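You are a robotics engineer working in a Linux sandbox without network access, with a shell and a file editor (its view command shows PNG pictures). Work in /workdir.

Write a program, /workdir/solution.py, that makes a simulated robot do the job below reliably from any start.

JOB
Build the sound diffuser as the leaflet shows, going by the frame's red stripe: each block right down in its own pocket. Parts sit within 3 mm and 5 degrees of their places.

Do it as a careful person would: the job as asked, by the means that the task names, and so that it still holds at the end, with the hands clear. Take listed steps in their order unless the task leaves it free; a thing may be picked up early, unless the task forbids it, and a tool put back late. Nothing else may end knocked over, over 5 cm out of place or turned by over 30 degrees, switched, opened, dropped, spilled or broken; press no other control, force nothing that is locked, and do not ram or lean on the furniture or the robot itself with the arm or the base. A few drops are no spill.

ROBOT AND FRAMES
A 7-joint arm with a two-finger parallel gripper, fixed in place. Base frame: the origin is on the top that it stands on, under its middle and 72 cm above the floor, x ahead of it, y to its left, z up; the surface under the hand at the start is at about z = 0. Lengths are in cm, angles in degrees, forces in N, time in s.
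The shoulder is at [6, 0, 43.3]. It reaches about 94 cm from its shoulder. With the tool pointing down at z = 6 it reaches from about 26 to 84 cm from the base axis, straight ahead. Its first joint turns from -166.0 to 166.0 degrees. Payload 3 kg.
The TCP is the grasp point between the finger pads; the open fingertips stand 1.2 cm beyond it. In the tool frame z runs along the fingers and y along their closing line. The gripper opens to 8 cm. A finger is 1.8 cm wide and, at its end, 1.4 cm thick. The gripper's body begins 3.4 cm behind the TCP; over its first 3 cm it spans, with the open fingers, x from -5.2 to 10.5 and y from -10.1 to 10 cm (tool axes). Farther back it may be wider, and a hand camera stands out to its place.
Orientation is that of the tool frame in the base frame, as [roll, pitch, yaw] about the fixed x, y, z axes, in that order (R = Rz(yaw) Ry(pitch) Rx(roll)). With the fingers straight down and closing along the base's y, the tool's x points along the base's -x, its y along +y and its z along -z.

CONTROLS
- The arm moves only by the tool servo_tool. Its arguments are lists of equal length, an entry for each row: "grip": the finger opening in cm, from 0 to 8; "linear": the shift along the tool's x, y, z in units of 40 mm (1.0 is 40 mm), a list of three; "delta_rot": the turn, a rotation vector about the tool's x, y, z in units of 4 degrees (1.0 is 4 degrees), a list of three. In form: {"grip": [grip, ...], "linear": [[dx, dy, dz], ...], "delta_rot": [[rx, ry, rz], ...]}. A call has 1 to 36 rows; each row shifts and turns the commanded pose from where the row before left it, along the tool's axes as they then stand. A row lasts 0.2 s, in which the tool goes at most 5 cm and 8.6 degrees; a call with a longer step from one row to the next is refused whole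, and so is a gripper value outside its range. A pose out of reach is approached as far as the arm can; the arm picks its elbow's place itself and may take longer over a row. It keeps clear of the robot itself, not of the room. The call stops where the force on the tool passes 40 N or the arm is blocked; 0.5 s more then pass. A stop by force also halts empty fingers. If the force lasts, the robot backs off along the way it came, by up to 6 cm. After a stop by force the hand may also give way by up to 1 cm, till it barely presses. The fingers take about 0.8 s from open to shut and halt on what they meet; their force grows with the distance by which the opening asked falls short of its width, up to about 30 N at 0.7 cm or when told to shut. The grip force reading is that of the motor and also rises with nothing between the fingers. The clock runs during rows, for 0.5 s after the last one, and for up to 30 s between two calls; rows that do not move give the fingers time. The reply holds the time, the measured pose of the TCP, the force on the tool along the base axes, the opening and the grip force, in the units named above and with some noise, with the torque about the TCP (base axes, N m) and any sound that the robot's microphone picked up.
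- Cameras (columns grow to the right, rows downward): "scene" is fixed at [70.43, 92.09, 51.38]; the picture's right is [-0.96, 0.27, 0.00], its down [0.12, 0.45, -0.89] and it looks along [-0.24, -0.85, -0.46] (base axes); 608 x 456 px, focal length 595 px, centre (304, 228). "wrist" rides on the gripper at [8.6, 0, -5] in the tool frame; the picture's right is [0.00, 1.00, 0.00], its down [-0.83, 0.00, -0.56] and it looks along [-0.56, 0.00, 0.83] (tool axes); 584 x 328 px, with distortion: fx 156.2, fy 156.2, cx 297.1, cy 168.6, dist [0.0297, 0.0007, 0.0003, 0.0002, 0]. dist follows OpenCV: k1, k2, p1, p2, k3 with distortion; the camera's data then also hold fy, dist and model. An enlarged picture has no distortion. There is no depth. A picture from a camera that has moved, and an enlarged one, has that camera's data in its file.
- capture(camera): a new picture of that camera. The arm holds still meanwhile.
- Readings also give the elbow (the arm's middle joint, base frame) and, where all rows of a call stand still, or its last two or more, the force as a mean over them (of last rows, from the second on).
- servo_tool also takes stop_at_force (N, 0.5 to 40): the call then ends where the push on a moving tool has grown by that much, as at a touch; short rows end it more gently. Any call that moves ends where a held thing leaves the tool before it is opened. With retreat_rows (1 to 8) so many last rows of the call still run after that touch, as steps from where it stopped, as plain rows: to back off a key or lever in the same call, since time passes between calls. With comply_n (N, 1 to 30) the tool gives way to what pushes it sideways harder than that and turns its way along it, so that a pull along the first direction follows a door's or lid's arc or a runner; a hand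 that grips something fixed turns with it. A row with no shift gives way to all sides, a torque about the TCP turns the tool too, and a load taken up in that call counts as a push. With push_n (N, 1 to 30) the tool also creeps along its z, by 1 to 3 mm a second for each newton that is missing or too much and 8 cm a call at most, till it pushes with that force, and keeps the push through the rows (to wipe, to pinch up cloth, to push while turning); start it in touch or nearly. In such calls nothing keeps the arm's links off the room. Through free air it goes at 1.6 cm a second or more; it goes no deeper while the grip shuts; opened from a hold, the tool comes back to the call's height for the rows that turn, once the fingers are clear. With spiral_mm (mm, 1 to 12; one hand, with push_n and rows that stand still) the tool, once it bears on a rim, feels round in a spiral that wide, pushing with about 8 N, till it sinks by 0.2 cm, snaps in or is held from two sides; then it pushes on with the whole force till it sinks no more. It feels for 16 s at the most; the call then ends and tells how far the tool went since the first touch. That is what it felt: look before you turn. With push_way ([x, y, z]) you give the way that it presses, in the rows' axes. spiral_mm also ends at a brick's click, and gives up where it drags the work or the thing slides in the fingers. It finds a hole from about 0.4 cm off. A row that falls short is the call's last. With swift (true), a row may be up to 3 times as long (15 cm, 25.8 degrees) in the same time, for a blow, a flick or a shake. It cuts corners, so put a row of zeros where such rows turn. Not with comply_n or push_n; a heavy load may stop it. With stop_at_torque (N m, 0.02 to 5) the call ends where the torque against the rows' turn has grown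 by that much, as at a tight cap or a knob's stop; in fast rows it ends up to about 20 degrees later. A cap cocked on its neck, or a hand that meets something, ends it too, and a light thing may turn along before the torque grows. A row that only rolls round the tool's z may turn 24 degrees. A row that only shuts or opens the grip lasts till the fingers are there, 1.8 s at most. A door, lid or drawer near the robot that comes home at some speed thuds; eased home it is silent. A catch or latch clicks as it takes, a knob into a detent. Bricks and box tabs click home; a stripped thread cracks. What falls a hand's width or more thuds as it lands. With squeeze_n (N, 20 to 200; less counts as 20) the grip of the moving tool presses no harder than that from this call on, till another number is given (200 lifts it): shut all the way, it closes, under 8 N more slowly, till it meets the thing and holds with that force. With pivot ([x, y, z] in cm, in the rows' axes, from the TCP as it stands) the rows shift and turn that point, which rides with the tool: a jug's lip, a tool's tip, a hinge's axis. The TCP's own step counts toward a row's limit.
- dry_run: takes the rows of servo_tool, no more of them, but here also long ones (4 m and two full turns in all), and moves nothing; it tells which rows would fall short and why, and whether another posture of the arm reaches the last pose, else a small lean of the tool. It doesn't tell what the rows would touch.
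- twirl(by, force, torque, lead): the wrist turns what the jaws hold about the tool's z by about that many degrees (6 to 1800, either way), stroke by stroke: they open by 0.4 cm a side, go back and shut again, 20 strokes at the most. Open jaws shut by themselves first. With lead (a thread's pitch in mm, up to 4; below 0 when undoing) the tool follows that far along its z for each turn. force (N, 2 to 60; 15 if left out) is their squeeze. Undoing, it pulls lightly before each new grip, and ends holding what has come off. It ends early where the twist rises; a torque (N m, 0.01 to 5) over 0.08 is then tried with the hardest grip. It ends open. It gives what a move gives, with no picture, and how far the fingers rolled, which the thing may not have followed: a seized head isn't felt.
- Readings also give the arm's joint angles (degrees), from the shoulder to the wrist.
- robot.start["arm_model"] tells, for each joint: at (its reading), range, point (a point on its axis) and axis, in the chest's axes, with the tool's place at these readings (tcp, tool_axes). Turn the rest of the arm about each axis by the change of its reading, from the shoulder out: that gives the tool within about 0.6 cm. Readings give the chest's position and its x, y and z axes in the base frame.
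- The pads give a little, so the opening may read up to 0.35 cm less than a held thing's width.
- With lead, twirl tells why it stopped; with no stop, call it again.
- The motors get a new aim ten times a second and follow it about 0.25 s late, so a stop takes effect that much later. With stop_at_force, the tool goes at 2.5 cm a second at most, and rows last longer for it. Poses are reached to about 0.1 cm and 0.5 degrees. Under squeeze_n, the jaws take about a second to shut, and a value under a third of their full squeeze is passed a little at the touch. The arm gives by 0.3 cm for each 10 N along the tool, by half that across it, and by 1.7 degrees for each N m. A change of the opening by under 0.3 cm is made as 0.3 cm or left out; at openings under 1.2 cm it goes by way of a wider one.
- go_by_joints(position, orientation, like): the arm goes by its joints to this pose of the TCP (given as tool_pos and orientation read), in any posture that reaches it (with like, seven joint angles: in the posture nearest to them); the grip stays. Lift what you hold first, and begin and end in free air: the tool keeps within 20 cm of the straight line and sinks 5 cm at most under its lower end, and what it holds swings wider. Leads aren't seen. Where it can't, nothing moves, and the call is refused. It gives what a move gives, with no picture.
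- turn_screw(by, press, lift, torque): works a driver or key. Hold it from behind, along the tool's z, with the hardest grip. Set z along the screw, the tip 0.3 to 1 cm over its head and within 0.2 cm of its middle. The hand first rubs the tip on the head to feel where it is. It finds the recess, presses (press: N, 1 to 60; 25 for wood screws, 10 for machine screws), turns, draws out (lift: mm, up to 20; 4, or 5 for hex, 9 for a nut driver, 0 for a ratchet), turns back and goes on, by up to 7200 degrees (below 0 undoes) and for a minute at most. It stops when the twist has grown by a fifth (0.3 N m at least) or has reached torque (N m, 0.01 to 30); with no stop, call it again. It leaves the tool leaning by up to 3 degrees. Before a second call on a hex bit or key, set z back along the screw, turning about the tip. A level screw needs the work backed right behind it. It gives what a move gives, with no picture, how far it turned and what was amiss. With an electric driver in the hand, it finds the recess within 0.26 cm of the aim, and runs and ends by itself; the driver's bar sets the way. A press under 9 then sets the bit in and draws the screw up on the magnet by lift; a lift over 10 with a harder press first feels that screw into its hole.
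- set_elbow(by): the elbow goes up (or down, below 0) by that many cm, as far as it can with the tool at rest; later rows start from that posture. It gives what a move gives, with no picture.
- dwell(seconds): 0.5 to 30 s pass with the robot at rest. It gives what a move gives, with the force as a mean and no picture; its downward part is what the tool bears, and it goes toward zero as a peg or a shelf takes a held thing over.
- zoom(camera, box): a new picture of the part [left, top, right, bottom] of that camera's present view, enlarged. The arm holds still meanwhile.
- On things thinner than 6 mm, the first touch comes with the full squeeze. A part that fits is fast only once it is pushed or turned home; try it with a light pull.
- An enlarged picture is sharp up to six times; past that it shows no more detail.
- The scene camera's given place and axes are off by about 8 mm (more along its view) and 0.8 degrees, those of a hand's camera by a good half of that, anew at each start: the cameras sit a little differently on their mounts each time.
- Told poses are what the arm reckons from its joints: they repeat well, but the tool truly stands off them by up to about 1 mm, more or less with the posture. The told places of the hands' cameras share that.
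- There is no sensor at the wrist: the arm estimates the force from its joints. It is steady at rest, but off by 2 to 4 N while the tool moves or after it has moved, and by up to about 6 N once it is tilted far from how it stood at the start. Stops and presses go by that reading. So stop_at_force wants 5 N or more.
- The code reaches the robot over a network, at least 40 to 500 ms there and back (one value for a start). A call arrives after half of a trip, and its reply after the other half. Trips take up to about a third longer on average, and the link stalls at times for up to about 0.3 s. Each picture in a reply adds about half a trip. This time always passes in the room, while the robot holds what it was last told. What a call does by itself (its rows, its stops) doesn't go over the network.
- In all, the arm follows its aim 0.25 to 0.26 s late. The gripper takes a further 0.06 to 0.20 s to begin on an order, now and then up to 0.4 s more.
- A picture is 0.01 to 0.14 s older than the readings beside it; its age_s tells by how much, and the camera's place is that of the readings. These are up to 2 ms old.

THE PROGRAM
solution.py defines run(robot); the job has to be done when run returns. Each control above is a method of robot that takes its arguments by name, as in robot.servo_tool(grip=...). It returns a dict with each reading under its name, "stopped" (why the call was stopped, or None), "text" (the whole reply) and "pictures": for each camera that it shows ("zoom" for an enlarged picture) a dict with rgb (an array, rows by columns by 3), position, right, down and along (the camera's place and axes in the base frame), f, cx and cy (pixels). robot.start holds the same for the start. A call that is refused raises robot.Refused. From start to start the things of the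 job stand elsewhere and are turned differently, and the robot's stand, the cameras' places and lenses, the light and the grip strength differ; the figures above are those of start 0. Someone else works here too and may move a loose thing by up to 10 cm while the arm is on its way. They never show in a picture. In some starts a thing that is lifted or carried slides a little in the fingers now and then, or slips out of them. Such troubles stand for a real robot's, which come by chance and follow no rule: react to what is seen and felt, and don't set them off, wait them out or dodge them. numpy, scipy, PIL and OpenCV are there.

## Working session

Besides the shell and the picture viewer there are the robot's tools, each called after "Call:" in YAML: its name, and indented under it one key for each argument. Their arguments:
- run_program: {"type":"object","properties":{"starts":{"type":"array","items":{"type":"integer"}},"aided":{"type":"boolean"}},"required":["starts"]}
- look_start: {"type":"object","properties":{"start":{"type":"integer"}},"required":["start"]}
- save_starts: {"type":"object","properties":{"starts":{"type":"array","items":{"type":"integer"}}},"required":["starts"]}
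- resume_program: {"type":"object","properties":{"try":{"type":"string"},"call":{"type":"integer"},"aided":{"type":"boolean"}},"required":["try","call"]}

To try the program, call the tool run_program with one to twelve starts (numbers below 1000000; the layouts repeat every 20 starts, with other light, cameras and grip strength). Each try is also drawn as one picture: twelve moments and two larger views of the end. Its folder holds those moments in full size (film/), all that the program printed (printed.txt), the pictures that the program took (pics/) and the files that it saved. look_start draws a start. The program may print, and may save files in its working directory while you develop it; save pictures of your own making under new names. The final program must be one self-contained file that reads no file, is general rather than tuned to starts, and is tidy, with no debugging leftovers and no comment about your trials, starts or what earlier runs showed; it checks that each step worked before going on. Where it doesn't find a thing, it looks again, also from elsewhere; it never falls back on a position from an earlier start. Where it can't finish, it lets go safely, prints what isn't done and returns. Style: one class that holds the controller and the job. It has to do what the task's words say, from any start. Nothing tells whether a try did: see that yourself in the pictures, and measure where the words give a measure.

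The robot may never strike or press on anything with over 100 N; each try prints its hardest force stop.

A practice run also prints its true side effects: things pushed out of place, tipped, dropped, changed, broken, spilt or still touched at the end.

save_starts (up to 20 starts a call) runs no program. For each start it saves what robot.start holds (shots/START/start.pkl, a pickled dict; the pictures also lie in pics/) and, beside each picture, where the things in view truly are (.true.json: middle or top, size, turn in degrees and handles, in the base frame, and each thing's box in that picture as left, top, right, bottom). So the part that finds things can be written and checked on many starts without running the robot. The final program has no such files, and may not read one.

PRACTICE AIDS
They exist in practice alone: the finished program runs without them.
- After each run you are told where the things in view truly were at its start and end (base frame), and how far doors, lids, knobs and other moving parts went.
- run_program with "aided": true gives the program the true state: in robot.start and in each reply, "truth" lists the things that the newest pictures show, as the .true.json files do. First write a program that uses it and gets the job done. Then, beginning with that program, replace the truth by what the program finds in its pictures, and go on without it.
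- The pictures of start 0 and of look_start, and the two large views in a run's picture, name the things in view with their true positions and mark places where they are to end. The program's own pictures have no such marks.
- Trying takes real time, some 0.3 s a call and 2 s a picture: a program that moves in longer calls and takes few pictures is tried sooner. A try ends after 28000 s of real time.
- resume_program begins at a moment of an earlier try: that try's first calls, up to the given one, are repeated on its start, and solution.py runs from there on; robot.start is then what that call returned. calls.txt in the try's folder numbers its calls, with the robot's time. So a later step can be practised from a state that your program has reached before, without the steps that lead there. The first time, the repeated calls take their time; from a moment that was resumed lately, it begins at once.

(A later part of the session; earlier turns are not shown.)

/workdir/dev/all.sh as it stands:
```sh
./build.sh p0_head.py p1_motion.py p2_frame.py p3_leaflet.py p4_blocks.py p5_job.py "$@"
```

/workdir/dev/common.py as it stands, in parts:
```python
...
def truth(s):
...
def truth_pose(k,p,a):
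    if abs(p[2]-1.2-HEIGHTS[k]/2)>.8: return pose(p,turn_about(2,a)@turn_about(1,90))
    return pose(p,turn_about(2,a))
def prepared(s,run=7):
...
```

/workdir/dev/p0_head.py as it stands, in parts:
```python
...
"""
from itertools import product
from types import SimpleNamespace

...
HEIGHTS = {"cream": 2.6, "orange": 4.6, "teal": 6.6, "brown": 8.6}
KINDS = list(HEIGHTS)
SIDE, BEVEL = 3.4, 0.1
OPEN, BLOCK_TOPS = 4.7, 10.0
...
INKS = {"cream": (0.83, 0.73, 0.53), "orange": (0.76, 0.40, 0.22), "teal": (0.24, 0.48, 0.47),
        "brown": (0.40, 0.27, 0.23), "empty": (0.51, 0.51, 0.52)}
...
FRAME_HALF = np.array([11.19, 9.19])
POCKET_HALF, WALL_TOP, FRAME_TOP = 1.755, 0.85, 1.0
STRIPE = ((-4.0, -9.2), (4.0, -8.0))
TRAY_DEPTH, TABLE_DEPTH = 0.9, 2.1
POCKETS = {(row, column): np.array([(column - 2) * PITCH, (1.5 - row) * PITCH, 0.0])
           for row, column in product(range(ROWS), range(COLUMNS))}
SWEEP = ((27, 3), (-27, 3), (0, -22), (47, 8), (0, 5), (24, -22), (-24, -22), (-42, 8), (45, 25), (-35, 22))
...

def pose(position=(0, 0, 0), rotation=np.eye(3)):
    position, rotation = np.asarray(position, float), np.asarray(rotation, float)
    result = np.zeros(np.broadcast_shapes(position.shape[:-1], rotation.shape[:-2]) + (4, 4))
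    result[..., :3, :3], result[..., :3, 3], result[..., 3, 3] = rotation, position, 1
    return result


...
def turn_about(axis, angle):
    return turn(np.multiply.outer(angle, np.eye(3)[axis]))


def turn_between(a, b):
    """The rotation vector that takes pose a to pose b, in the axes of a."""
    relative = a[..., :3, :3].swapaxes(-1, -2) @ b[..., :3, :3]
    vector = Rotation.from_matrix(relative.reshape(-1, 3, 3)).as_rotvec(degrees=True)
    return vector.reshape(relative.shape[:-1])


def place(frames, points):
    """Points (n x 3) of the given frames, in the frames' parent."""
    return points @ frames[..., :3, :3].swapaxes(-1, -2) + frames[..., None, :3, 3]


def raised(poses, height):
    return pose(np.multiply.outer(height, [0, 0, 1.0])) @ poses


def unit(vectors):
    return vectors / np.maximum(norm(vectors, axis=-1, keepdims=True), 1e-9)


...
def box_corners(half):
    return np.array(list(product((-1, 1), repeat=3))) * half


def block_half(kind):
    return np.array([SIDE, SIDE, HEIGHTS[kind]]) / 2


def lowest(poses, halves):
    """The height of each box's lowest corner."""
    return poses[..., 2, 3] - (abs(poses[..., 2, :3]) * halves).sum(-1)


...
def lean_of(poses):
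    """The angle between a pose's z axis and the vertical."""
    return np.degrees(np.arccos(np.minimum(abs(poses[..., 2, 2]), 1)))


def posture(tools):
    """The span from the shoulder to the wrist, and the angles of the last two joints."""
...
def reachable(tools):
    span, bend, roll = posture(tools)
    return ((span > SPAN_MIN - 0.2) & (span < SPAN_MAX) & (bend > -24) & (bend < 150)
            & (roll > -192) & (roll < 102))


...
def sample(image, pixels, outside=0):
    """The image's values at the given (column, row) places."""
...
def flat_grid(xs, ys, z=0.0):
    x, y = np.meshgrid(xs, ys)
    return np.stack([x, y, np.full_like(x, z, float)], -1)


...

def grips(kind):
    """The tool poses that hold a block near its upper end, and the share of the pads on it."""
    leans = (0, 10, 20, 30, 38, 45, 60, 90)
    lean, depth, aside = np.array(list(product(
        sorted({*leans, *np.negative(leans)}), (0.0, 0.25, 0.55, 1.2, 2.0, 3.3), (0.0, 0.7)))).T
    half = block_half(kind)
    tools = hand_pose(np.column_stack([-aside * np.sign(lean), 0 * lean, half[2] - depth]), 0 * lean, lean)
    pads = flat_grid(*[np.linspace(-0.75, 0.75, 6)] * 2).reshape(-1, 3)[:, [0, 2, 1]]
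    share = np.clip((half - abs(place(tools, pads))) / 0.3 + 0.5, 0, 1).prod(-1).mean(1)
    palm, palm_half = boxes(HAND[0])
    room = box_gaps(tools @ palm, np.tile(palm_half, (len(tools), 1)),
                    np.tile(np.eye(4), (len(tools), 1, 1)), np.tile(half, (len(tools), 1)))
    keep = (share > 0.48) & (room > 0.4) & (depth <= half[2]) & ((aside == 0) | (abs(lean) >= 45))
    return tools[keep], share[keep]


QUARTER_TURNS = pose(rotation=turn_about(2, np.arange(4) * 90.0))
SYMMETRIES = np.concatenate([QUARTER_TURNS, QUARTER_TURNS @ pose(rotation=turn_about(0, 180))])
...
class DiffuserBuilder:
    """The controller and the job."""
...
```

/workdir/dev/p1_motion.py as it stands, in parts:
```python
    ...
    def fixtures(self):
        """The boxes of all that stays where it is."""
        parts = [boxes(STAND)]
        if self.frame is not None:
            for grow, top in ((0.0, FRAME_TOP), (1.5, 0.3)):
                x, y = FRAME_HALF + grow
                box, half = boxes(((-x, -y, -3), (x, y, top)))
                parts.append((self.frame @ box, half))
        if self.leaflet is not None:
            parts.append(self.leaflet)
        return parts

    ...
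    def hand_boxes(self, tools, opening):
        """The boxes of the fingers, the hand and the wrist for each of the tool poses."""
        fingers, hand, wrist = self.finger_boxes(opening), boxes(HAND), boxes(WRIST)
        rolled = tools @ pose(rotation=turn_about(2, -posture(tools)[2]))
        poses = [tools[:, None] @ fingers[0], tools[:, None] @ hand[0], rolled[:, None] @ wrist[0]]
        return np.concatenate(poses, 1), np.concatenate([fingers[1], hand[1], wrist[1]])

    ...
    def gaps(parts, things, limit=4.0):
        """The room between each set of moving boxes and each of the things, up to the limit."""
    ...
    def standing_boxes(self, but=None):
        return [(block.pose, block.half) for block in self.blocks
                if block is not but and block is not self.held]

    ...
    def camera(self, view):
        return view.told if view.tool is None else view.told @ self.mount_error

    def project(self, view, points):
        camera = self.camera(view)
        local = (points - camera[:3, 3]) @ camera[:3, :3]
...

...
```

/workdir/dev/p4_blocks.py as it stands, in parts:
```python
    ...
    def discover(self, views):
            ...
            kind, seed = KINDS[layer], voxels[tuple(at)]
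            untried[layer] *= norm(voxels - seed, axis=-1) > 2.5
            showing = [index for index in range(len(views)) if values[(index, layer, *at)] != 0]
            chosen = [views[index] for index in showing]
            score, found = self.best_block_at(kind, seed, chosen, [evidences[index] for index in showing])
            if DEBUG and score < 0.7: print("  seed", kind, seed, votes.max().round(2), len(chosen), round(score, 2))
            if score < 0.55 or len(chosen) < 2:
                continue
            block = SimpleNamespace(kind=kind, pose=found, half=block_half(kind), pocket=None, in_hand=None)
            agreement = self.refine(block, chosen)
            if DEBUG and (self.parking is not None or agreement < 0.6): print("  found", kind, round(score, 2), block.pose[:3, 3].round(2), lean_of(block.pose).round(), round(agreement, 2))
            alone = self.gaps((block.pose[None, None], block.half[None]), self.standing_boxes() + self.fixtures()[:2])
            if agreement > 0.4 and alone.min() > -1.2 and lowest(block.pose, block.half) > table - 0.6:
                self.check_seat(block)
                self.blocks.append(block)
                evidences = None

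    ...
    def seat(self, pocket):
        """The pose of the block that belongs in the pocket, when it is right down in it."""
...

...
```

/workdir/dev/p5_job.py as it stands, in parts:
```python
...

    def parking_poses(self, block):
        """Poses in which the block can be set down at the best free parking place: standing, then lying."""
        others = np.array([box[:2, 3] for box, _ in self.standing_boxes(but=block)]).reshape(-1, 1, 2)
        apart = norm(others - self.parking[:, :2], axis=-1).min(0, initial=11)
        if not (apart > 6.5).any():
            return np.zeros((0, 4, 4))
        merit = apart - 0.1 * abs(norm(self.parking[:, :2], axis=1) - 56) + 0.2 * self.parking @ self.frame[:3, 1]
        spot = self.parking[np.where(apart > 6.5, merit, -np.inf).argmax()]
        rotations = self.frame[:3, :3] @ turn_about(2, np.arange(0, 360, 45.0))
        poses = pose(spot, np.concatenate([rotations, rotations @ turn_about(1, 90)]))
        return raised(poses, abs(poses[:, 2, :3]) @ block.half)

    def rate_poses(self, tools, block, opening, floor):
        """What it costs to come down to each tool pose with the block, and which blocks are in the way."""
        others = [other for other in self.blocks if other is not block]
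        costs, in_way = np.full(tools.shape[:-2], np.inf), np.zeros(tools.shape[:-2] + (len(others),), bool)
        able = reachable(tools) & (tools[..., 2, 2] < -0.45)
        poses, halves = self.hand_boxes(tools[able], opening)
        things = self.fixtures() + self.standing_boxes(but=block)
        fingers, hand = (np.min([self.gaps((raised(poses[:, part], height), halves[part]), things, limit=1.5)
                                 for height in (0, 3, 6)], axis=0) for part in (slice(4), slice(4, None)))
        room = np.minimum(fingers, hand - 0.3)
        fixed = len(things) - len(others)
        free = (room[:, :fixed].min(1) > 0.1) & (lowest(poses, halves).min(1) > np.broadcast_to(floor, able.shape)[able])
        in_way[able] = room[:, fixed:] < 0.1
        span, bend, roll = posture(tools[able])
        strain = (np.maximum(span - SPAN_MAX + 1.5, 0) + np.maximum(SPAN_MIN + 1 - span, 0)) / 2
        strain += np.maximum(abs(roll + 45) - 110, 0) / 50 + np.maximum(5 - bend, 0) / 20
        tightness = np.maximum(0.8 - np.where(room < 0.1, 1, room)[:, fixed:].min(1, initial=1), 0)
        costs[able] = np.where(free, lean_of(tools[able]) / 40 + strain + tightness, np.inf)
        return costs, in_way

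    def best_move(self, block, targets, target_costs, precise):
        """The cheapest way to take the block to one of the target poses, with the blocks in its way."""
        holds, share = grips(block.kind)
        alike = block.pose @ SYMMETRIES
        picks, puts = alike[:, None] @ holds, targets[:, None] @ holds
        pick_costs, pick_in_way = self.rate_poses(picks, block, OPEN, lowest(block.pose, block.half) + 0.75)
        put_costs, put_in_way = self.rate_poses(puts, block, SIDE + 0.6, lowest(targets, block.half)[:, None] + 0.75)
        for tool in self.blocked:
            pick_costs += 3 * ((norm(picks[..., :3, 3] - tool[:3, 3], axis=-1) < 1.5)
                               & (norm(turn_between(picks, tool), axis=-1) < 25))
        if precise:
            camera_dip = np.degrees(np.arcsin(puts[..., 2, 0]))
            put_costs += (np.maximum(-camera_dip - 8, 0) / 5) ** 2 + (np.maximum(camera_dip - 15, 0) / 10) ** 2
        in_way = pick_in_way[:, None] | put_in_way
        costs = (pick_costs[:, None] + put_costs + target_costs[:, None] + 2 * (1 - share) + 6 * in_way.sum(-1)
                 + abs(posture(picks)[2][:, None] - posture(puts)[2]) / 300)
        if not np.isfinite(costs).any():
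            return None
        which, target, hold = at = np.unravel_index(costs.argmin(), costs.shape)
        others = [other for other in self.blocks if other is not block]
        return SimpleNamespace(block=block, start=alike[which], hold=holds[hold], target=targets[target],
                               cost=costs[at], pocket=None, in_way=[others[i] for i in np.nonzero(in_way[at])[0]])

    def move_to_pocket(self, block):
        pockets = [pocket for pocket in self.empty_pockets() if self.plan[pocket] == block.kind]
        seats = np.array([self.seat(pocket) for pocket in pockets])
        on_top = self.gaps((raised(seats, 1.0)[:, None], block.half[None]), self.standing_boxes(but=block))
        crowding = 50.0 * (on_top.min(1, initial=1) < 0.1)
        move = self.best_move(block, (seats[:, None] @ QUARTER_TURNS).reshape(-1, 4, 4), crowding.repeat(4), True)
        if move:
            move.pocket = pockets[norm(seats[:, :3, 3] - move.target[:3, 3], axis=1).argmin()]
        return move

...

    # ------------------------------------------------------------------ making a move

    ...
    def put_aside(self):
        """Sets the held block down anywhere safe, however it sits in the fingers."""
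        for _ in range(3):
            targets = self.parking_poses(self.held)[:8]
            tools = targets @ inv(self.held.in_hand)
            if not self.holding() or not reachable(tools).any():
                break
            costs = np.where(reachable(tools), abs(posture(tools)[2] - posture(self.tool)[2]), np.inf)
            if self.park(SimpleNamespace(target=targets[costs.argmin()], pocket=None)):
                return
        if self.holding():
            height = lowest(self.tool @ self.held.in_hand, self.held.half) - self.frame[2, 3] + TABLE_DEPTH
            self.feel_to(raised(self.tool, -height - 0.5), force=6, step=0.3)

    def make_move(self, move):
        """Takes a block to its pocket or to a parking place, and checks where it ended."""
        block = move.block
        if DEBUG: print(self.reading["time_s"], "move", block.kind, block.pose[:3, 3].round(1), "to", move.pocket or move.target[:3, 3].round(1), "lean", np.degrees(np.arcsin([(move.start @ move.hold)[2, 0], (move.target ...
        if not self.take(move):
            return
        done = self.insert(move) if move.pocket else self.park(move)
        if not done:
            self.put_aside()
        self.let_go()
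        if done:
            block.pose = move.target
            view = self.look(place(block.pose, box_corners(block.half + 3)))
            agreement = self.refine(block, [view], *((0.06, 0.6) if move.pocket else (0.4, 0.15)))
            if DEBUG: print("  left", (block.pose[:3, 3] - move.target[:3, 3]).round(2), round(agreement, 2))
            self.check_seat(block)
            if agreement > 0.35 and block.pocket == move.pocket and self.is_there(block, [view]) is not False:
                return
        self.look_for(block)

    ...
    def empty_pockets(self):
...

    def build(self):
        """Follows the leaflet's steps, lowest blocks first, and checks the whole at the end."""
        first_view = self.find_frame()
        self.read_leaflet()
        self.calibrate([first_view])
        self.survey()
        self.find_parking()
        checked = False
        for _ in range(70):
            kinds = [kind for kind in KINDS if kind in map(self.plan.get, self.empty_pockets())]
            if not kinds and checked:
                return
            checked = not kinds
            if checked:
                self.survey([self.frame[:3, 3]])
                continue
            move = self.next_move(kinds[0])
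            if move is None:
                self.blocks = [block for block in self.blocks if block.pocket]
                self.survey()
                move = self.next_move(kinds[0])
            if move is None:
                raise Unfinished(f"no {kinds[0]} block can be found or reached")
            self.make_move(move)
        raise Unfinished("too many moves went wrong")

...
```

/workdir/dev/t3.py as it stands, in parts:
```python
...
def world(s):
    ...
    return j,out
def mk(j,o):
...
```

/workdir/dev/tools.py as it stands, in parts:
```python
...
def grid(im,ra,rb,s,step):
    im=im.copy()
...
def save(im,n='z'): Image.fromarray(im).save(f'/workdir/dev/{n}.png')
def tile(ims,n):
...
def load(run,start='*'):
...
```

```bash
cd /workdir/dev; cat > t9.py <<'E'
from common import *
j=DiffuserBuilder(SimpleNamespace(start={})); j.__dict__.update(pickle.load(open('/tmp/state15.pkl','rb')))
nm=lambda b:f"{b.kind}{b.pose[:2,3].round(1)}"
b=[b for b in j.blocks if b.kind=='brown' and lean_of(b.pose)>45][0]
print((inv(j.frame)@b.pose).round(2)); print((inv(j.frame)@j.leaflet[0]).round(2),j.leaflet[1])
holds,share=grips('brown'); picks=(b.pose@SYMMETRIES)[:,None]@holds
t=picks.reshape(-1,4,4); ok=reachable(t)&(t[:,2,2]<-.45); print(len(t),ok.sum())
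t=t[ok]; poses,halves=j.hand_boxes(t,OPEN)
g=j.gaps((poses,halves),j.fixtures()); low=lowest(poses,halves).min(1)-lowest(b.pose,b.half)
for i in np.argsort(-g.min(1))[:12]: print(lean_of(t[i]).round(),(inv(j.frame)@t[i])[:3,3].round(1),g[i].round(2),low[i].round(2))
E
python t9.py
```

```text
[[ -0.     0.98  -0.18 -15.38]
 [  0.    -0.18  -0.98   7.34]
 [ -1.    -0.    -0.     0.75]
 [  0.     0.     0.     1.  ]]
[[ 1.000e+00  1.000e-02 -1.000e-02  2.200e-01]
 [-1.000e-02  4.900e-01 -8.700e-01  3.397e+01]
 [-0.000e+00  8.700e-01  4.900e-01  9.860e+00]
 [ 0.000e+00  0.000e+00  0.000e+00  1.000e+00]] [21.58969893 16.12241856  4.25      ]
888 140
0.0 [-14.6  11.6   1.4] [ 4.    0.79 -0.05  4.  ] 1.2
0.0 [-14.6  11.6   1.4] [ 4.    0.79 -0.05  4.  ] 1.2
0.0 [-14.6  11.3   1.4] [ 4.    0.54 -0.05  4.  ] 1.2
0.0 [-14.6  11.3   1.4] [ 4.    0.54 -0.05  4.  ] 1.2
0.0 [-14.7  11.    1.4] [ 4.    0.25 -0.05  4.  ] 1.2
0.0 [-14.7  11.    1.4] [ 4.    0.25 -0.05  4.  ] 1.2
0.0 [-14.8  10.4   1.4] [ 4.    0.03 -0.05  4.  ] 1.2
0.0 [-14.8  10.4   1.4] [ 4.    0.03 -0.05  4.  ] 1.2
0.0 [-15.    9.6   1.4] [ 4.    0.03 -0.05  4.  ] 1.2
0.0 [-15.    9.6   1.4] [ 4.    0.03 -0.05  4.  ] 1.2
0.0 [-15.2   8.3   1.4] [ 4.    0.15 -0.05  4.  ] 1.2
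0.0 [-15.2   8.3   1.4] [ 4.    0.15 -0.05  4.  ] 1.2
```

```bash
cd /workdir/dev; cat > t10.py <<'E'
from common import *
j,V=prepared(3)
ims=[]
for v,z in ((V[1],0.0),(V[7],0.0)):
    g=place(j.frame,flat_grid(np.arange(-16,16,.05),np.arange(14,-14,-.05),z))
    im=np.uint8(np.clip(255*(sample(v.rgb,j.project(v,g))/255)**.7,0,255))
    ims.append(tools.grid(im,(-16,16),(-14,14),20,2))
    print((inv(j.frame)@j.camera(v))[:3,3])
tools.save(tools.tile(ims,2))
E
python t10.py; grep -h -B3 -A8 "left the tool" ../runs/010_start3/debug.txt | cut -c1-200
```

```text
[ -2.96987642 -17.16572882  35.70547291]
[-5.90050063  1.93734611 25.45753746]
353.4 move brown [79.4 41.8  5.5] to [46.4 49.9  4.3] lean [-20. -20.] cost 8.2
  refined [-0.06 -0.02  0.01] 0.86 []
  down False [-0.04 -0.07  0.04] [ 0.1 -0.  -0.1]
  !! 157 servo_tool stopped in row 6: the held thing left the tool; the commanded pose is now the measured one [] [79.33, 41.72, 20.14] [19.8, 65.6, 16.1, 56.7, -13.5, 39.9, -9.4]
  refit cream [74.2 36.5  2.4] [-0.3  -0.48 -0.06]
  found brown 0.86 [72.92 41.2   2.82] 90.0 0.82
385.6 move brown [72.9 41.2  2.8] to [46.4 49.9  1.7] lean [-0. -0.] cost 11.4
    elbow [5.4, 61.3, 24.7, 54.4, -23.3, 68.6, -153.1] [0. 0. 0.] 389.4
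  refined [ 0.1  -0.03  0.01] 1.0 []
  down False [ 0.06 -0.01 -0.05] [0.1 0.1 0.1]
  in hand [-0.11 -0.    0.02] [-0.1 -0.9  0.1] [0.96 0.68 0.82]
  park True [0.06 0.02 0.1 ] [0.2, -0.3, 2.6]
--
    elbow [-4.8, 23.7, 22.6, 143.7, -31.2, 17.0, -88.7] [ 0.01  0.01 -0.01] 796.1
  refined [ 0.03 -0.02 -0.01] 0.89 []
  down False [-0.1   0.06  0.01] [ 0.  -0.   0.2]
  !! 341 servo_tool stopped in row 4: the held thing left the tool; the commanded pose is now the measured one [] [54.73, 41.44, 13.84] [18.0, 44.2, 23.2, 104.2, -27.2, 37.1, -76.9]
    elbow [13.5, 17.5, 30.6, 130.4, -15.6, 35.1, -63.9] [0. 0. 0.] 820.1
  found brown 0.92 [54.63 41.15  4.33] 0.0 0.98
823.9 move brown [54.6 41.2  4.3] to (3, 2) lean [0. 0.] cost 0.1
  refined [ 0.   -0.   -0.01] 0.88 []
  down False [ 0.06 -0.02  0.08] [ 0.4 -0.1 -0. ]
  in hand [-0.12 -0.    0.01] [-0.1 -0.3  0. ] [1.   0.81 0.82]
  frame [56.99 19.41] -135.22 0.9 [0.02  0.038]
  insert [0.01 0.01 0.04] [-1.4, 0.9, 4.5] [-0.33, 0.06, 0.11] False
```

View /workdir/dev/z.png

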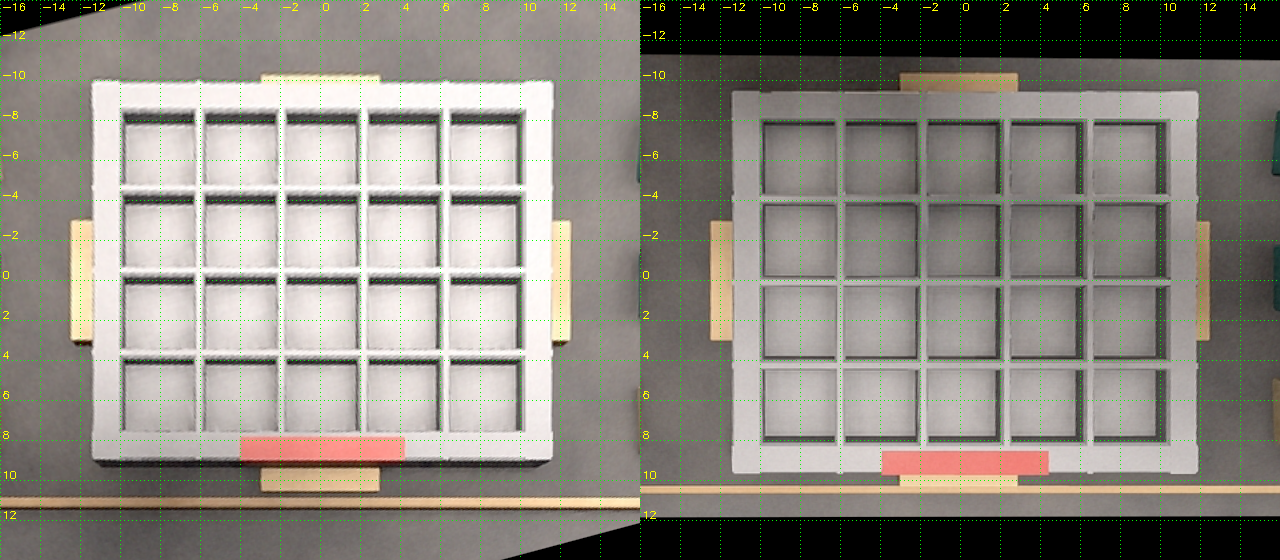

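```bash
cd /workdir/dev; python - <<'E'
s=open('p0_head.py').read()
a=s.index("    leans = (0, 10, 20, 30, 38"); b=s.index("    half = block_half(kind)\n    tools = hand_pose")
s=s[:a]+'''    leans = (0, 10, 20, 30, 37, 45, 53, 60, 90)
    lean, depth, aside = np.array(list(product(
        sorted({*leans, *np.negative(leans)}), (0.0, 0.25, 0.55, 1.2, 2.0, 3.3), (0.0, 0.7, 1.15, 1.55)))).T
'''+s[b:]
s=s.replace("((aside == 0) | (abs(lean) >= 45))","((aside == 0) | (abs(lean) >= 30))")
s=s.replace('''TRAY_DEPTH, TABLE_DEPTH = 0.9, 2.1
''','''TRAY_DEPTH, TABLE_DEPTH = 0.9, 2.1
FRAME_BOXES = ((*FRAME_HALF, FRAME_TOP), (12.6, 3.1, 0.0), (3.1, 10.6, 0.0))  # the frame and its cleats
''')
open('p0_head.py','w').write(s)
s=open('p1_motion.py').read()
s=s.replace('''            for grow, top in ((0.0, FRAME_TOP), (1.5, 0.3)):
                x, y = FRAME_HALF + grow
''','''            for x, y, top in FRAME_BOXES:
''')
open('p1_motion.py','w').write(s)

s=open('p5_job.py').read()
s=s.replace('''        """Poses in which the block can be set down at the best free parking place: standing, then lying."""''','''        """Poses to set the block down in at the best free place: upright, about to fall upright, or lying."""''')
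s=s.replace('''        poses = pose(spot, np.concatenate([rotations, rotations @ turn_about(1, 90)]))
''','''        tipping = np.degrees(np.arctan2(SIDE, HEIGHTS[block.kind]))
        poses = pose(spot, np.concatenate([rotations @ turn_about(1, tilt) for tilt in (0, 0.45 * tipping, 90)]))
''')
s=s.replace("def best_move(self, block, targets, target_costs, precise):","def best_move(self, block, targets, target_costs, staying, precise):")
s=s.replace('''        in_way = pick_in_way[:, None] | put_in_way
''','''        others = [other for other in self.blocks if other is not block]
        in_way = pick_in_way[:, None] | put_in_way
        trouble = [1e3 if any(other is one for one in staying) else 12 if other.pocket else 6 for other in others]
''')
s=s.replace("+ 6 * in_way.sum(-1)","+ in_way @ trouble")
s=s.replace('''        if not np.isfinite(costs).any():
            return None
''','''        if costs.min() >= 1e3:
            return None
''')
s=s.replace('''costs.shape)
        others = [other for other in self.blocks if other is not block]
''','''costs.shape)
''')
a=s.index("    def move_to_pocket(self, block):"); b=s.index("    # ------------------------------------------------------------------ making a move")
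s=s[:a]+'''    def move_to_pocket(self, block, staying):
        pockets = [pocket for pocket in self.empty_pockets() if self.plan[pocket] == block.kind]
        seats = np.array([self.seat(pocket) for pocket in pockets])
        on_top = self.gaps((raised(seats, 1.0)[:, None], block.half[None]), self.standing_boxes(but=block))
        crowding = np.where(on_top.min(1, initial=1) < 0.1, np.inf, 0)
        targets = (seats[:, None] @ QUARTER_TURNS).reshape(-1, 4, 4)
        move = self.best_move(block, targets, crowding.repeat(4), staying, precise=True)
        if move:
            move.pocket = pockets[norm(seats[:, :3, 3] - move.target[:3, 3], axis=1).argmin()]
        return move

    def move_to_parking(self, block, staying):
        targets = self.parking_poses(block)
        if not len(targets):
            return None
        costs = np.repeat([5, 9, 12], len(targets) // 3) + 20 * block.parkings
        return self.best_move(block, targets, costs, staying, precise=False)

    def free_move(self, options, staying=()):
        """The best move of the options, or one that clears its way. An option is a planner and a block."""
        staying = list(staying)
        while True:
            moves = [planner(block, staying) for planner, block in options]
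            move = min(filter(None, moves), key=lambda move: move.cost, default=None)
            if move is None or not move.in_way:
                return move
            clearing = self.free_move([(self.move_to_parking, other) for other in move.in_way], staying + [move.block])
            if clearing:
                return clearing
            staying += move.in_way

    def next_move(self, kind):
        """The move that best gets a block of the kind nearer to its pocket. Strays on the frame go first."""
        loose = [block for block in self.blocks if block.pocket is None]
        strays = [block for block in loose
                  if (abs(place(inv(self.frame), block.pose[None, :3, 3])[0, :2]) < FRAME_HALF + 1).all()]
        for blocks in (strays, [block for block in loose if block.kind == kind]):
            move = self.free_move([(self.move_to_parking, block) for block in blocks]
                                  + [(self.move_to_pocket, block) for block in blocks if block.kind == kind])
            if move:
                return move
        return None

'''+s[b:]
open('p5_job.py','w').write(s)
s=open('p4_blocks.py').read()
s=s.replace("pocket=None, in_hand=None)","pocket=None, in_hand=None, parkings=0)")
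open('p4_blocks.py','w').write(s)
E
./all.sh rec.py; cat test_plan.py; python -c "
from common import *
for k in KINDS: print(k,len(grips(k)[0]))"
```

```text
from common import *
import time
j0,V=prepared(3)
print({k:len(grips(k)[0]) for k in KINDS}, abs(centred(inv(hand_pose((0,0,1),0,20)))-inv(hand_pose((0,0,1),0,20))).max())
for s in map(int,sys.argv[1].split(',')):
    j=DiffuserBuilder(j0.robot); sh=-3.54 if s%20 in (0,1,9,15) else 0
    j.frame=pose((sh,sh,0))@j0.frame; j.leaflet=(pose((sh,sh,0))@j0.leaflet[0],j0.leaflet[1]); j.plan=j0.plan
    j.blocks=[SimpleNamespace(kind=k,pose=truth_pose(k,p,a),half=block_half(k),pocket=None,in_hand=None) for k,p,a in truth(s)]
    spots = place(j.frame, flat_grid(np.arange(-30, 31, 3.0), np.arange(-28, -15, 3.0), -TABLE_DEPTH)); j.parking=spots[abs(norm(spots[..., :2], axis=-1) - 56) < 14]
    t=time.time(); out=[]
    for n in range(40):
        kinds=[k for k in KINDS if k in map(j.plan.get,j.empty_pockets())]
        if not kinds: break
        m=j.next_move(kinds[0])
        if m is None: out.append('STUCK'); break
        a,b=m.start@m.hold,m.target@m.hold
        out.append(f"{m.block.kind[0]}({m.block.pose[0,3]:.0f},{m.block.pose[1,3]:.0f}){'>' if m.pocket else 'P'}{np.degrees(np.arcsin(a[2,0])):.0f}/{np.degrees(np.arcsin(b[2,0])):.0f}:{m.cost:.1f}")
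        m.block.pose=m.target; m.block.pocket=m.pocket
    print(s,len(out),round(time.time()-t),' '.join(out))
cream 172
orange 225
teal 255
brown 255
```

```bash
cd /workdir/dev; python - <<'E'
s=open('p5_job.py').read()
s=s.replace("+ 20 * block.parkings","+ 200 * block.parked")
s=s.replace('''        if done:
            block.pose = move.target
''','''        if done and not 5 < lean_of(move.target) < 85:
            block.pose, block.parked = move.target, not move.pocket and lean_of(move.target) < 5
''')
open('p5_job.py','w').write(s)
s=open('p4_blocks.py').read()
s=s.replace("parkings=0)","parked=False)")
open('p4_blocks.py','w').write(s)
E
./all.sh rec.py; cat > test_drop.py <<'E'
from common import *
import time,copy,os
if not os.path.exists('/tmp/j0.pkl'):
    j0,V=prepared(3); pickle.dump((j0.frame,j0.leaflet,j0.plan),open('/tmp/j0.pkl','wb'))
F,L,PLAN=pickle.load(open('/tmp/j0.pkl','rb'))
def fresh(s):
    j=DiffuserBuilder(SimpleNamespace(start={})); sh=-3.54 if s%20 in (0,1,9,15) else 0
    j.frame=pose((sh,sh,0))@F; j.leaflet=(pose((sh,sh,0))@L[0],L[1]); j.plan=PLAN
    j.blocks=[SimpleNamespace(kind=k,pose=truth_pose(k,p,a),half=block_half(k),pocket=None,in_hand=None,parked=False) for k,p,a in truth(s)]
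    spots = place(j.frame, flat_grid(np.arange(-34, 35, 2.0), np.arange(-29, -16, 2.0), -TABLE_DEPTH)); j.parking=spots[abs(norm(spots[..., :2], axis=-1) - 56) < 17]
    return j
def gap(j,b,P): return j.gaps((P[None,None],b.half[None]),j.standing_boxes(but=b)+j.fixtures()).min()
def drop(j,b,at,rng,spread=5):
    for _ in range(300):
        R=turn_about(2,rng.uniform(0,360))@turn_about(1,90*(rng.random()<{'cream':.35,'orange':.7,'teal':.8,'brown':.85}[b.kind]))
        xy=at[:2]+rng.normal(size=2)*spread; loc=place(inv(j.frame),np.array([[*xy,0]]))[0]
        z=3.12 if (abs(loc[:2])<FRAME_HALF).all() else 1.2 if loc[1]>-10.6 else 0
        P=pose((*xy,z+abs(R[2])@b.half),R)
        if gap(j,b,P)>0 and loc[1]>-33: break
    if rng.random()<.6:   # slide up to a neighbour
        near=min((o for o in j.blocks if o is not b),key=lambda o:norm(o.pose[:2,3]-P[:2,3]))
        d=unit((near.pose[:3,3]-P[:3,3])*(1,1,0))
        if norm(near.pose[:2,3]-P[:2,3])<9 and z<3:
            while gap(j,b,pose(.1*d)@P)>0 and norm(near.pose[:2,3]-P[:2,3])>1: P=pose(.1*d)@P
    b.pose,b.pocket,b.parked=P,None,False
def apply(j,m):
    b=m.block
    if getattr(m,'shove',None) is not None: b.pose=m.target; return
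    b.pose=m.target; b.pocket=m.pocket; l=lean_of(m.target)
    if 5<l<85:
        x=m.target[:3,1]; b.pose=pose((*m.target[:2,3],b.half[2]),np.column_stack([np.cross(x,(0,0,1)),x,(0,0,1)]))
    b.parked=not m.pocket and l<5
def name(m):
    a,b=m.start@m.hold,m.target@m.hold
    return f"{m.block.kind[0]}({m.block.pose[0,3]:.0f},{m.block.pose[1,3]:.0f}){'L' if lean_of(m.block.pose)>45 else ''}{'>' if m.pocket else 'P'}{lean_of(m.target):.0f}|{np.degrees(np.arcsin(a[2,0])):.0f}/{np.degrees(np.arcsin(b[2,0])):.0f}:{m.cost:.1f}"
if __name__=='__main__':
  for seed in range(int(sys.argv[1]),int(sys.argv[2])):
    rng=np.random.default_rng(seed); j=fresh(seed%20); t=time.time(); out=[]; drops=0; p=float(sys.argv[3])
    for n in range(120):
        kinds=[k for k in KINDS if k in map(j.plan.get,j.empty_pockets())]
        if not kinds: break
        m=j.next_move(kinds[0])
        if m is None:
            out.append('STUCK'); pickle.dump(j.__dict__,open(f'/tmp/stuck{seed}.pkl','wb')); break
        out.append(name(m))
        if rng.random()<p and drops<8 and getattr(m,'shove',None) is None:
            drops+=1; out[-1]+='!'; u=rng.random()**3
            at=m.block.pose[:3,3]*(1-u)+u*m.target[:3,3]; drop(j,m.block,at,rng)
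            near=[o for o in j.blocks if o is not m.block and not o.pocket and o.kind!='cream' and norm(o.pose[:2,3]-at[:2])<7]
            if near and rng.random()<.3: o=near[rng.integers(len(near))]; drop(j,o,o.pose[:3,3],rng,4); out[-1]+='!'
        else: apply(j,m)
    print(seed,len(out),'drops',drops,round(time.time()-t),'s',' '.join(out if len(sys.argv)>4 else out[-4:] if kinds else []),flush=True)
E
python test_drop.py 3 4 0 v;  python test_drop.py 3 4 0.2 v
```

```text
3 27 drops 0 39 s c(40,12)>0|10/10:2.8 o(40,2)P0|0/-0:6.0 c(35,7)>0|10/10:2.0 b(40,-11)P0|10/10:5.5 c(44,-3)>0|-10/-10:2.8 b(70,32)P0|0/-0:5.0 t(79,22)P0|0/-0:5.0 c(74,27)>0|0/-0:0.8 t(70,42)P0|0/-0:5.5 b(79,42)P0|-20/-20:8.1 c(74,37)>0|10/10:2.5 o(65,37)>0|0/-0:0.0 o(46,33)>0|-0/-0:0.4 o(35,-3)>0|10/10:1.1 o(79,32)>0|-10/-10:2.2 o(30,2)>0|10/10:2.4 t(38,41)>0|-0/-0:0.0 t(49,2)>0|0/-0:0.1 t(29,33)>0|0/-0:0.4 t(44,7)>0|0/-0:0.4 t(84,37)P0|-30/-30:9.7 t(46,33)>0|-0/-0:1.0 b(46,50)>0|-0/-0:0.0 b(55,41)>0|-0/-0:0.0 b(38,24)>0|-0/-0:0.3 b(74,46)P0|-20/-20:6.9 b(46,33)>0|-0/-0:0.1
3 120 drops 8 153 s c(40,12)>0|10/10:2.8!! c(37,10)>0|0/-0:2.4 o(40,2)P0|10/10:5.8 c(35,7)>0|10/10:2.0 t(49,2)P0|0/-0:5.5 c(44,-3)>0|20/20:2.7 b(70,32)P0|0/-0:5.0 t(79,22)P0|0/-0:5.0 c(74,27)>0|0/-0:0.7! c(64,22)LP24|-30/36:11.8 t(38,24)P0|10/10:205.5! t(34,30)LP0|-30/60:9.2 t(38,24)P0|10/10:205.5 t(38,24)P0|10/10:205.5 t(38,24)P0|10/10:205.5 t(38,24)P0|10/10:205.5 t(38,24)P0|10/10:205.5 t(38,24)P0|10/10:205.5 t(38,24)P0|10/10:205.5 t(38,24)P0|10/10:205.5 t(38,24)P0|10/10:205.5 t(38,24)P0|10/10:205.5 t(38,24)P0|10/10:205.5 t(38,24)P0|10/10:205.5! c(29,33)>0|-0/-0:1.3 t(70,42)P0|0/-0:5.4 o(79,32)P0|-10/-10:6.0 c(74,37)>0|-10/-10:2.2 o(65,37)>0|0/-0:0.0 o(46,50)>0|-0/0:0.0! o(50,55)>0|0/-0:0.0 o(46,33)>0|0/-0:0.6 o(35,-3)>0|0/0:2.2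 o(30,2)>0|10/10:2.5 t(38,41)>0|-0/-0:0.0! t(35,30)>0|-0/-0:0.3! t(45,5)LP0|-30/60:8.2 t(45,32)>0|-0/-0:0.1! t(44,42)LP0|53/-37:8.5 t(41,36)>0|-0/-0:0.1 t(38,24)LP0|45/-45:9.5 t(39,32)>0|-0/-0:0.1 t(84,37)P0|-45/-45:9.9 t(39,32)>0|-0/-0:0.1 t(37,20)LP90|-0/0:13.2 t(39,26)LP90|-0/-0:12.8 t(39,26)LP90|-0/-0:12.8 t(39,26)LP90|-0/-0:12.8 t(39,26)LP90|-0/-0:12.8 t(39,26)LP90|-0/-0:12.8 t(39,26)LP90|-0/-0:12.8 t(39,26)LP90|-0/-0:12.8 t(39,26)LP90|-0/-0:12.8 t(39,26)LP90|-0/-0:12.8 t(39,26)LP90|-0/-0:12.8 t(39,26)LP90|-0/-0:12.8 t(39,26)LP90|-0/-0:12.8 t(39,26)LP90|-0/-0:12.8 t(39,26)LP90|-0/-0:12.8 t(39,26)LP90|-0/-0:12.8 t(39,26)LP90|-0/-0:12.8 t(39,26)LP90|-0/-0:12.8 t(39,26)LP90|-0/-0:12.8 t(39,26)LP90|-0/-0:12.8 t(39,26)LP90|-0/-0:12.8 t(39,26)LP90|-0/-0:12.8 t(39,26)LP90|-0/-0:12.8 t(39,26)LP90|-0/-0:12.8 t(39,26)LP90|-0/-0:12.8 t(39,26)LP90|-0/-0:12.8 t(39,26)LP90|-0/-0:12.8 t(39,26)LP90|-0/-0:12.8 t(39,26)LP90|-0/-0:12.8 t(39,26)LP90|-0/-0:12.8 t(39,26)LP90|-0/-0:12.8 t(39,26)LP90|-0/-0:12.8 t(39,26)LP90|-0/-0:12.8 t(39,26)LP90|-0/-0:12.8 t(39,26)LP90|-0/-0:12.8 t(39,26)LP90|-0/-0:12.8 t(39,26)LP90|-0/-0:12.8 t(39,26)LP90|-0/-0:12.8 t(39,26)LP90|-0/-0:12.8 t(39,26)LP90|-0/-0:12.8 t(39,26)LP90|-0/-0:12.8 t(39,26)LP90|-0/-0:12.8 t(39,26)LP90|-0/-0:12.8 t(39,26)LP90|-0/-0:12.8 t(39,26)LP90|-0/-0:12.8 t(39,26)LP90|-0/-0:12.8 t(39,26)LP90|-0/-0:12.8 t(39,26)LP90|-0/-0:12.8 t(39,26)LP90|-0/-0:12.8 t(39,26)LP90|-0/-0:12.8 t(39,26)LP90|-0/-0:12.8 t(39,26)LP90|-0/-0:12.8 t(39,26)LP90|-0/-0:12.8 t(39,26)LP90|-0/-0:12.8 t(39,26)LP90|-0/-0:12.8 t(39,26)LP90|-0/-0:12.8 t(39,26)LP90|-0/-0:12.8 t(39,26)LP90|-0/-0:12.8 t(39,26)LP90|-0/-0:12.8 t(39,26)LP90|-0/-0:12.8 t(39,26)LP90|-0/-0:12.8 t(39,26)LP90|-0/-0:12.8 t(39,26)LP90|-0/-0:12.8 t(39,26)LP90|-0/-0:12.8 t(39,26)LP90|-0/-0:12.8 t(39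,26)LP90|-0/-0:12.8 t(39,26)LP90|-0/-0:12.8 t(39,26)LP90|-0/-0:12.8 t(39,26)LP90|-0/-0:12.8 t(39,26)LP90|-0/-0:12.8 t(39,26)LP90|-0/-0:12.8 t(39,26)LP90|-0/-0:12.8 t(39,26)LP90|-0/-0:12.8 t(39,26)LP90|-0/-0:12.8 t(39,26)LP90|-0/-0:12.8 t(39,26)LP90|-0/-0:12.8
```

```bash
cd /workdir/dev; python - <<'E'
s=open('p5_job.py').read()
a=s.index("    def parking_poses(self, block):"); b=s.index("    def rate_poses(")
s=s[:a]+'''    def parking_poses(self, block, tilt=0.0):
        """Poses to set the block down in, with the given tilt, at the best few free places."""
        taken = [box[:2, 3] for box, _ in self.standing_boxes()] + [self.frame[:2, 3]]
        merit = 0.2 * self.parking @ self.frame[:3, 1] - 0.1 * abs(norm(self.parking[:, :2], axis=1) - 56)
        spots = []
        for _ in range(3):
            apart = norm(np.array(taken)[:, None] - self.parking[:, :2], axis=-1).min(0, initial=11)
            if (apart > 6.5).any():
                spots.append(self.parking[np.where(apart > 6.5, apart + merit, -np.inf).argmax()])
                taken.append(spots[-1][:2])
        rotations = self.frame[:3, :3] @ turn_about(2, np.arange(0, 360, 45.0)) @ turn_about(1, tilt)
        poses = pose(np.reshape(spots, (-1, 1, 3)), rotations).reshape(-1, 4, 4)
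        return raised(poses, abs(poses[:, 2, :3]) @ block.half)

'''+s[b:]
a=s.index("    def best_move("); b=s.index("    def free_move(")
s=s[:a]+'''    def best_move(self, block, targets, target_costs, staying, precise):
        """The cheapest way to take the block to one of the target poses, with the blocks in its way."""
        others = [other for other in self.blocks if other is not block]
        trouble = [1e3 if other in staying else 12 if other.pocket else 6 for other in others]
        holds, share = grips(block.kind, turning=lean_of(block.pose) > 15)
        alike = block.pose @ SYMMETRIES
        picks, puts = alike[:, None] @ holds, targets[:, None] @ holds
        pick_costs, pick_in_way = self.rate_poses(picks, block, OPEN, lowest(block.pose, block.half))
        put_costs, put_in_way = self.rate_poses(puts, block, SIDE + 0.6, lowest(targets, block.half)[:, None])
        put_in_way |= self.gaps((raised(targets, 1.0)[:, None], block.half[None]),
                                self.standing_boxes(but=block))[:, None] < 0.1
        for tool in self.blocked:
            pick_costs += 3 * ((norm(picks[..., :3, 3] - tool[:3, 3], axis=-1) < 1.5)
                               & (norm(turn_between(picks, tool), axis=-1) < 25))
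        if precise:
            camera_dip = np.degrees(np.arcsin(puts[..., 2, 0]))
            put_costs += (np.maximum(-camera_dip - 8, 0) / 5) ** 2 + (np.maximum(camera_dip - 15, 0) / 10) ** 2
        # A block is laid down only so that it can be stood up by the next move.
        standing_up = np.where(abs(lean_of(puts) - 53) < 10, put_costs + put_in_way @ trouble, 20).min(1)
        target_costs = target_costs + np.where(lean_of(targets) > 85, standing_up, 0)
        in_way = pick_in_way[:, None] | put_in_way
        costs = (pick_costs[:, None] + put_costs + target_costs[:, None] + 2 * (1 - share) + in_way @ trouble
                 + abs(posture(picks)[2][:, None] - posture(puts)[2]) / 300)
        if costs.min() >= 1e3:
            return None
        which, target, hold = at = np.unravel_index(costs.argmin(), costs.shape)
        return SimpleNamespace(block=block, start=alike[which], hold=holds[hold], target=targets[target],
                               cost=costs[at], pocket=None, in_way=[others[i] for i in np.nonzero(in_way[at])[0]])

    def move_to_pocket(self, block, staying):
        pockets = [pocket for pocket in self.empty_pockets() if self.plan[pocket] == block.kind]
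        seats = np.array([self.seat(pocket) for pocket in pockets])
        move = self.best_move(block, (seats[:, None] @ QUARTER_TURNS).reshape(-1, 4, 4), 0, staying, precise=True)
        if move:
            move.pocket = pockets[norm(seats[:, :3, 3] - move.target[:3, 3], axis=1).argmin()]
        return move

    def move_to_parking(self, block, staying):
        """A block that lies is stood up, or let go so that it falls upright, or at least laid anew."""
        choices = {0.0: 5 + 200 * (block.parkings > 0)}
        if lean_of(block.pose) > 15:
            choices = {0.0: 5, np.degrees(np.arctan2(SIDE, HEIGHTS[block.kind])) * 0.45: 9,
                       90.0: 11 + 10 * block.parkings}
        targets = [self.parking_poses(block, tilt) for tilt in choices]
        if not len(targets[0]):
            return None
        costs = np.add.outer(list(choices.values()), np.arange(len(targets[0])) // 8 * 0.3)
        return self.best_move(block, np.concatenate(targets), costs.ravel(), staying, precise=False)

'''+s[b:]
s=s.replace("(lowest(poses, halves).min(1) > np.broadcast_to(floor, able.shape)[able])","(lowest(poses, halves).min(1) > np.broadcast_to(floor, able.shape)[able] + 0.75)")
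s=s.replace("block.pose, block.parked = move.target, not move.pocket and lean_of(move.target) < 5","block.pose, block.parkings = move.target, 0 if move.pocket else block.parkings + 1")
s=s.replace("targets = self.parking_poses(self.held)[:8]","targets = self.parking_poses(self.held)")
open('p5_job.py','w').write(s)
s=open('p4_blocks.py').read()
s=s.replace("SimpleNamespace(kind=kind, pose=found, half=block_half(kind), pocket=None, in_hand=None, parked=False)","Block(kind, found, block_half(kind))")
open('p4_blocks.py','w').write(s)
s=open('p0_head.py').read()
s=s.replace('''def grips(kind):
    """The tool poses that hold a block near its upper end, and the share of the pads on it."""
''','''def grips(kind, turning):
    """The tool poses that hold a block near its upper end, and the share of the pads on it.

    To turn it over, the pads may also sit near one of its sides.
    """
''')
s=s.replace("((aside == 0) | (abs(lean) >= 30))","((aside == 0) | (abs(lean) >= 30) & turning)")
s=s.replace('''def pose(position''','''@dataclass(eq=False)
class Block:
    kind: str
    pose: np.ndarray
    half: np.ndarray
    pocket: tuple = None
    in_hand: np.ndarray = None
    parkings: int = 0


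def pose(position''',1)
s=s.replace("from itertools import product\n","from dataclasses import dataclass\nfrom itertools import product\n")
open('p0_head.py','w').write(s)
s=open('test_drop.py').read()
s=s.replace("SimpleNamespace(kind=k,pose=truth_pose(k,p,a),half=block_half(k),pocket=None,in_hand=None,parked=False)","Block(k,truth_pose(k,p,a),block_half(k))")
s=s.replace("b.pose,b.pocket,b.parked=P,None,False","b.pose,b.pocket,b.parkings=P,None,0").replace("b.parked=not m.pocket and l<5","b.parkings=0 if m.pocket or 5<l<85 else b.parkings+1")
s=s.replace("range(120)","range(70)")
open('test_drop.py','w').write(s)
E
./all.sh rec.py;  export OMP_NUM_THREADS=1; (python test_drop.py 3 4 0 v > /tmp/a.txt 2>&1 &  python test_drop.py 3 4 0.2 v >/tmp/b.txt 2>&1; wait); cat /tmp/a.txt /tmp/b.txt
```

```text
3 27 drops 0 16 s c(40,12)>0|10/10:2.8 o(40,2)P0|0/-0:6.0 c(35,7)>0|10/10:2.0 b(40,-11)P0|10/10:5.5 c(44,-3)>0|-10/-10:2.8 b(70,32)P0|0/-0:5.0 t(79,22)P0|0/-0:5.0 c(74,27)>0|0/-0:0.8 t(70,42)P0|0/-0:5.5 b(79,42)P0|-20/-20:8.4 c(74,37)>0|10/10:2.5 o(65,37)>0|0/-0:0.0 o(46,33)>0|-0/-0:0.4 o(35,-3)>0|10/10:1.1 o(79,32)>0|-10/-10:2.2 o(30,2)>0|10/10:2.4 t(38,41)>0|-0/-0:0.0 t(46,50)>0|0/-0:0.0 t(49,2)>0|0/-0:0.1 t(44,7)>0|0/-0:0.4 t(84,37)P0|-45/-45:8.9 t(38,41)>0|-0/-0:1.0 b(55,41)>0|-0/-0:0.0 b(29,33)>0|-0/0:0.2 b(38,24)>0|-0/-0:0.3 b(74,46)P0|-20/-20:6.8 b(55,41)>0|-0/-0:0.1
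3 43 drops 8 30 s c(40,12)>0|10/10:2.8!! c(37,10)>0|0/-0:2.4 o(40,2)P0|10/10:5.8 c(35,7)>0|10/10:2.0 t(49,2)P0|0/-0:5.4 c(44,-3)>0|20/20:2.7 b(70,32)P0|0/-0:5.3 t(79,22)P0|0/-0:5.0 c(74,27)>0|0/-0:0.7! c(64,22)LP24|-30/36:11.7 c(46,50)>0|0/-0:0.8! t(70,42)P0|0/-0:5.4 o(79,32)P0|-10/-10:6.3 c(74,37)>0|-10/-10:2.2 t(55,41)P0|0/0:205.3 t(45,40)P0|0/0:205.3 c(51,43)LP90|0/-0:34.1 t(38,33)P0|-0/-0:205.0 t(38,41)P0|-0/-0:205.1 t(38,33)P0|-0/-0:205.0 t(38,41)P0|-0/-0:205.0 t(38,33)P0|-0/-0:205.0 t(38,41)P0|-0/-0:205.0! t(37,30)LP0|45/-45:9.4 b(38,24)P0|-0/-0:205.3 b(39,32)P0|10/10:205.5 t(36,40)P0|-0/-0:205.5 t(38,30)P0|-0/-0:205.5 t(38,41)P0|-0/-0:205.4! b(34,20)P0|10/10:205.5 b(36,37)P0|-0/-0:205.3 b(38,24)P0|-0/-0:205.3 b(36,37)P0|-0/-0:205.3 b(38,24)P0|-0/-0:205.3! c(28,29)LP24|-30/36:11.7 c(34,20)>0|-0/-0:1.8 o(65,37)>0|0/-0:0.0 o(49,53)>0|-0/-0:0.3 o(46,33)>0|-0/-0:0.4! o(35,-3)>0|0/0:1.4! o(30,2)>0|20/20:1.4 o(40,0)>0|10/10:2.2 STUCK
```

```bash
cd /workdir/dev; cat > show.py <<'E'
from test_drop import *
def draw(j,S=7):
    im=np.full((int(75*S),int(110*S),3),60,np.uint8)
    to=lambda P: np.int32((place(inv(j.frame),P)[:,:2]*(1,-1)+(55,38))*S)
    for p in to(j.parking): cv2.circle(im,tuple(map(int,p)),1,(120,120,120))
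    for box,half in j.fixtures(): cv2.polylines(im,[cv2.convexHull(to(place(box,box_corners(half))))],True,(255,255,255))
    for b in j.blocks:
        h=cv2.convexHull(to(place(b.pose,box_corners(b.half))))
        cv2.fillConvexPoly(im,h,[255*c for c in INKS[b.kind]]); cv2.polylines(im,[h],True,(0,0,0) if lean_of(b.pose)<10 else (255,0,255))
    return im
if __name__=='__main__':
  ims=[]
  for seed in sys.argv[1:]:
    j=DiffuserBuilder(SimpleNamespace(start={})); j.__dict__.update(pickle.load(open(f'/tmp/stuck{seed}.pkl','rb')))
    kind=[k for k in KINDS if k in map(j.plan.get,j.empty_pockets())][0]
    nm=lambda b:f"{b.kind}{b.pose[:3,3].round(1)}{'L' if lean_of(b.pose)>10 else ''}"
    im=draw(j,5.5)
    for b in j.blocks:
        if b.kind==kind and not b.pocket:
            p=np.int32((place(inv(j.frame),b.pose[None,:3,3])[0,:2]*(1,-1)+(55,38))*5.5); cv2.circle(im,tuple(map(int,p)),30,(0,255,0))
            for f in (j.move_to_parking,j.move_to_pocket):
                m=f(b,[]); print(seed,nm(b),m and (round(m.cost,1),[nm(o) for o in m.in_way]))
    cv2.putText(im,seed,(5,20),0,.7,(255,255,0)); ims.append(im)
  tools.save(tools.tile(ims,2))
E
python show.py 3
```

```text
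3 orange[53.9 32.   1.7]L None
3 orange[53.9 32.   1.7]L None
```

View /workdir/dev/z.png

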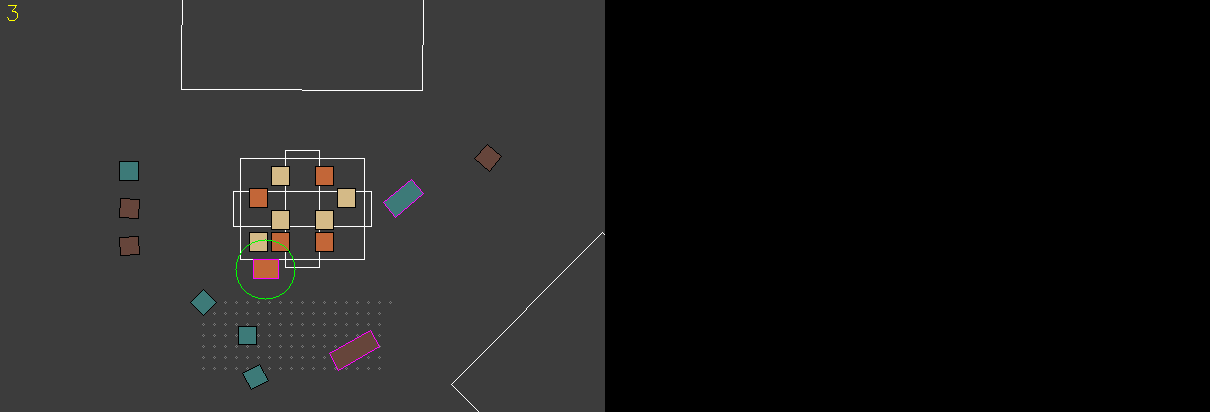

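```bash
cd /workdir/dev; cat > t10.py <<'E'
from t3 import *
j,out=world(18)
acc=[]
g=place(j.frame,flat_grid(np.arange(-65,65,.1),np.arange(35,-45,-.1),-0.9))
for o in out[-120:]:
    if o['who'] not in('views_of','take'): continue
    v=mk(j,o); im=sample(v.rgb,j.project(v,g),np.nan)
    d=norm(g-j.camera(v)[:3,3],axis=-1); im[d>60]=np.nan
    acc.append(im[::1,::1].astype(np.float16))
    if len(acc)>=40: break
import warnings; warnings.simplefilter('ignore')
im=np.nan_to_num(np.concatenate([np.nanmedian(np.float32([a[r:r+100] for a in acc]),axis=0) for r in range(0,800,100)]))
tools.save(tools.grid(np.uint8(255*(im/255)**.6),(-65,65),(-35,45),10,5))
E
python t10.py
```

```text
(no output)
```

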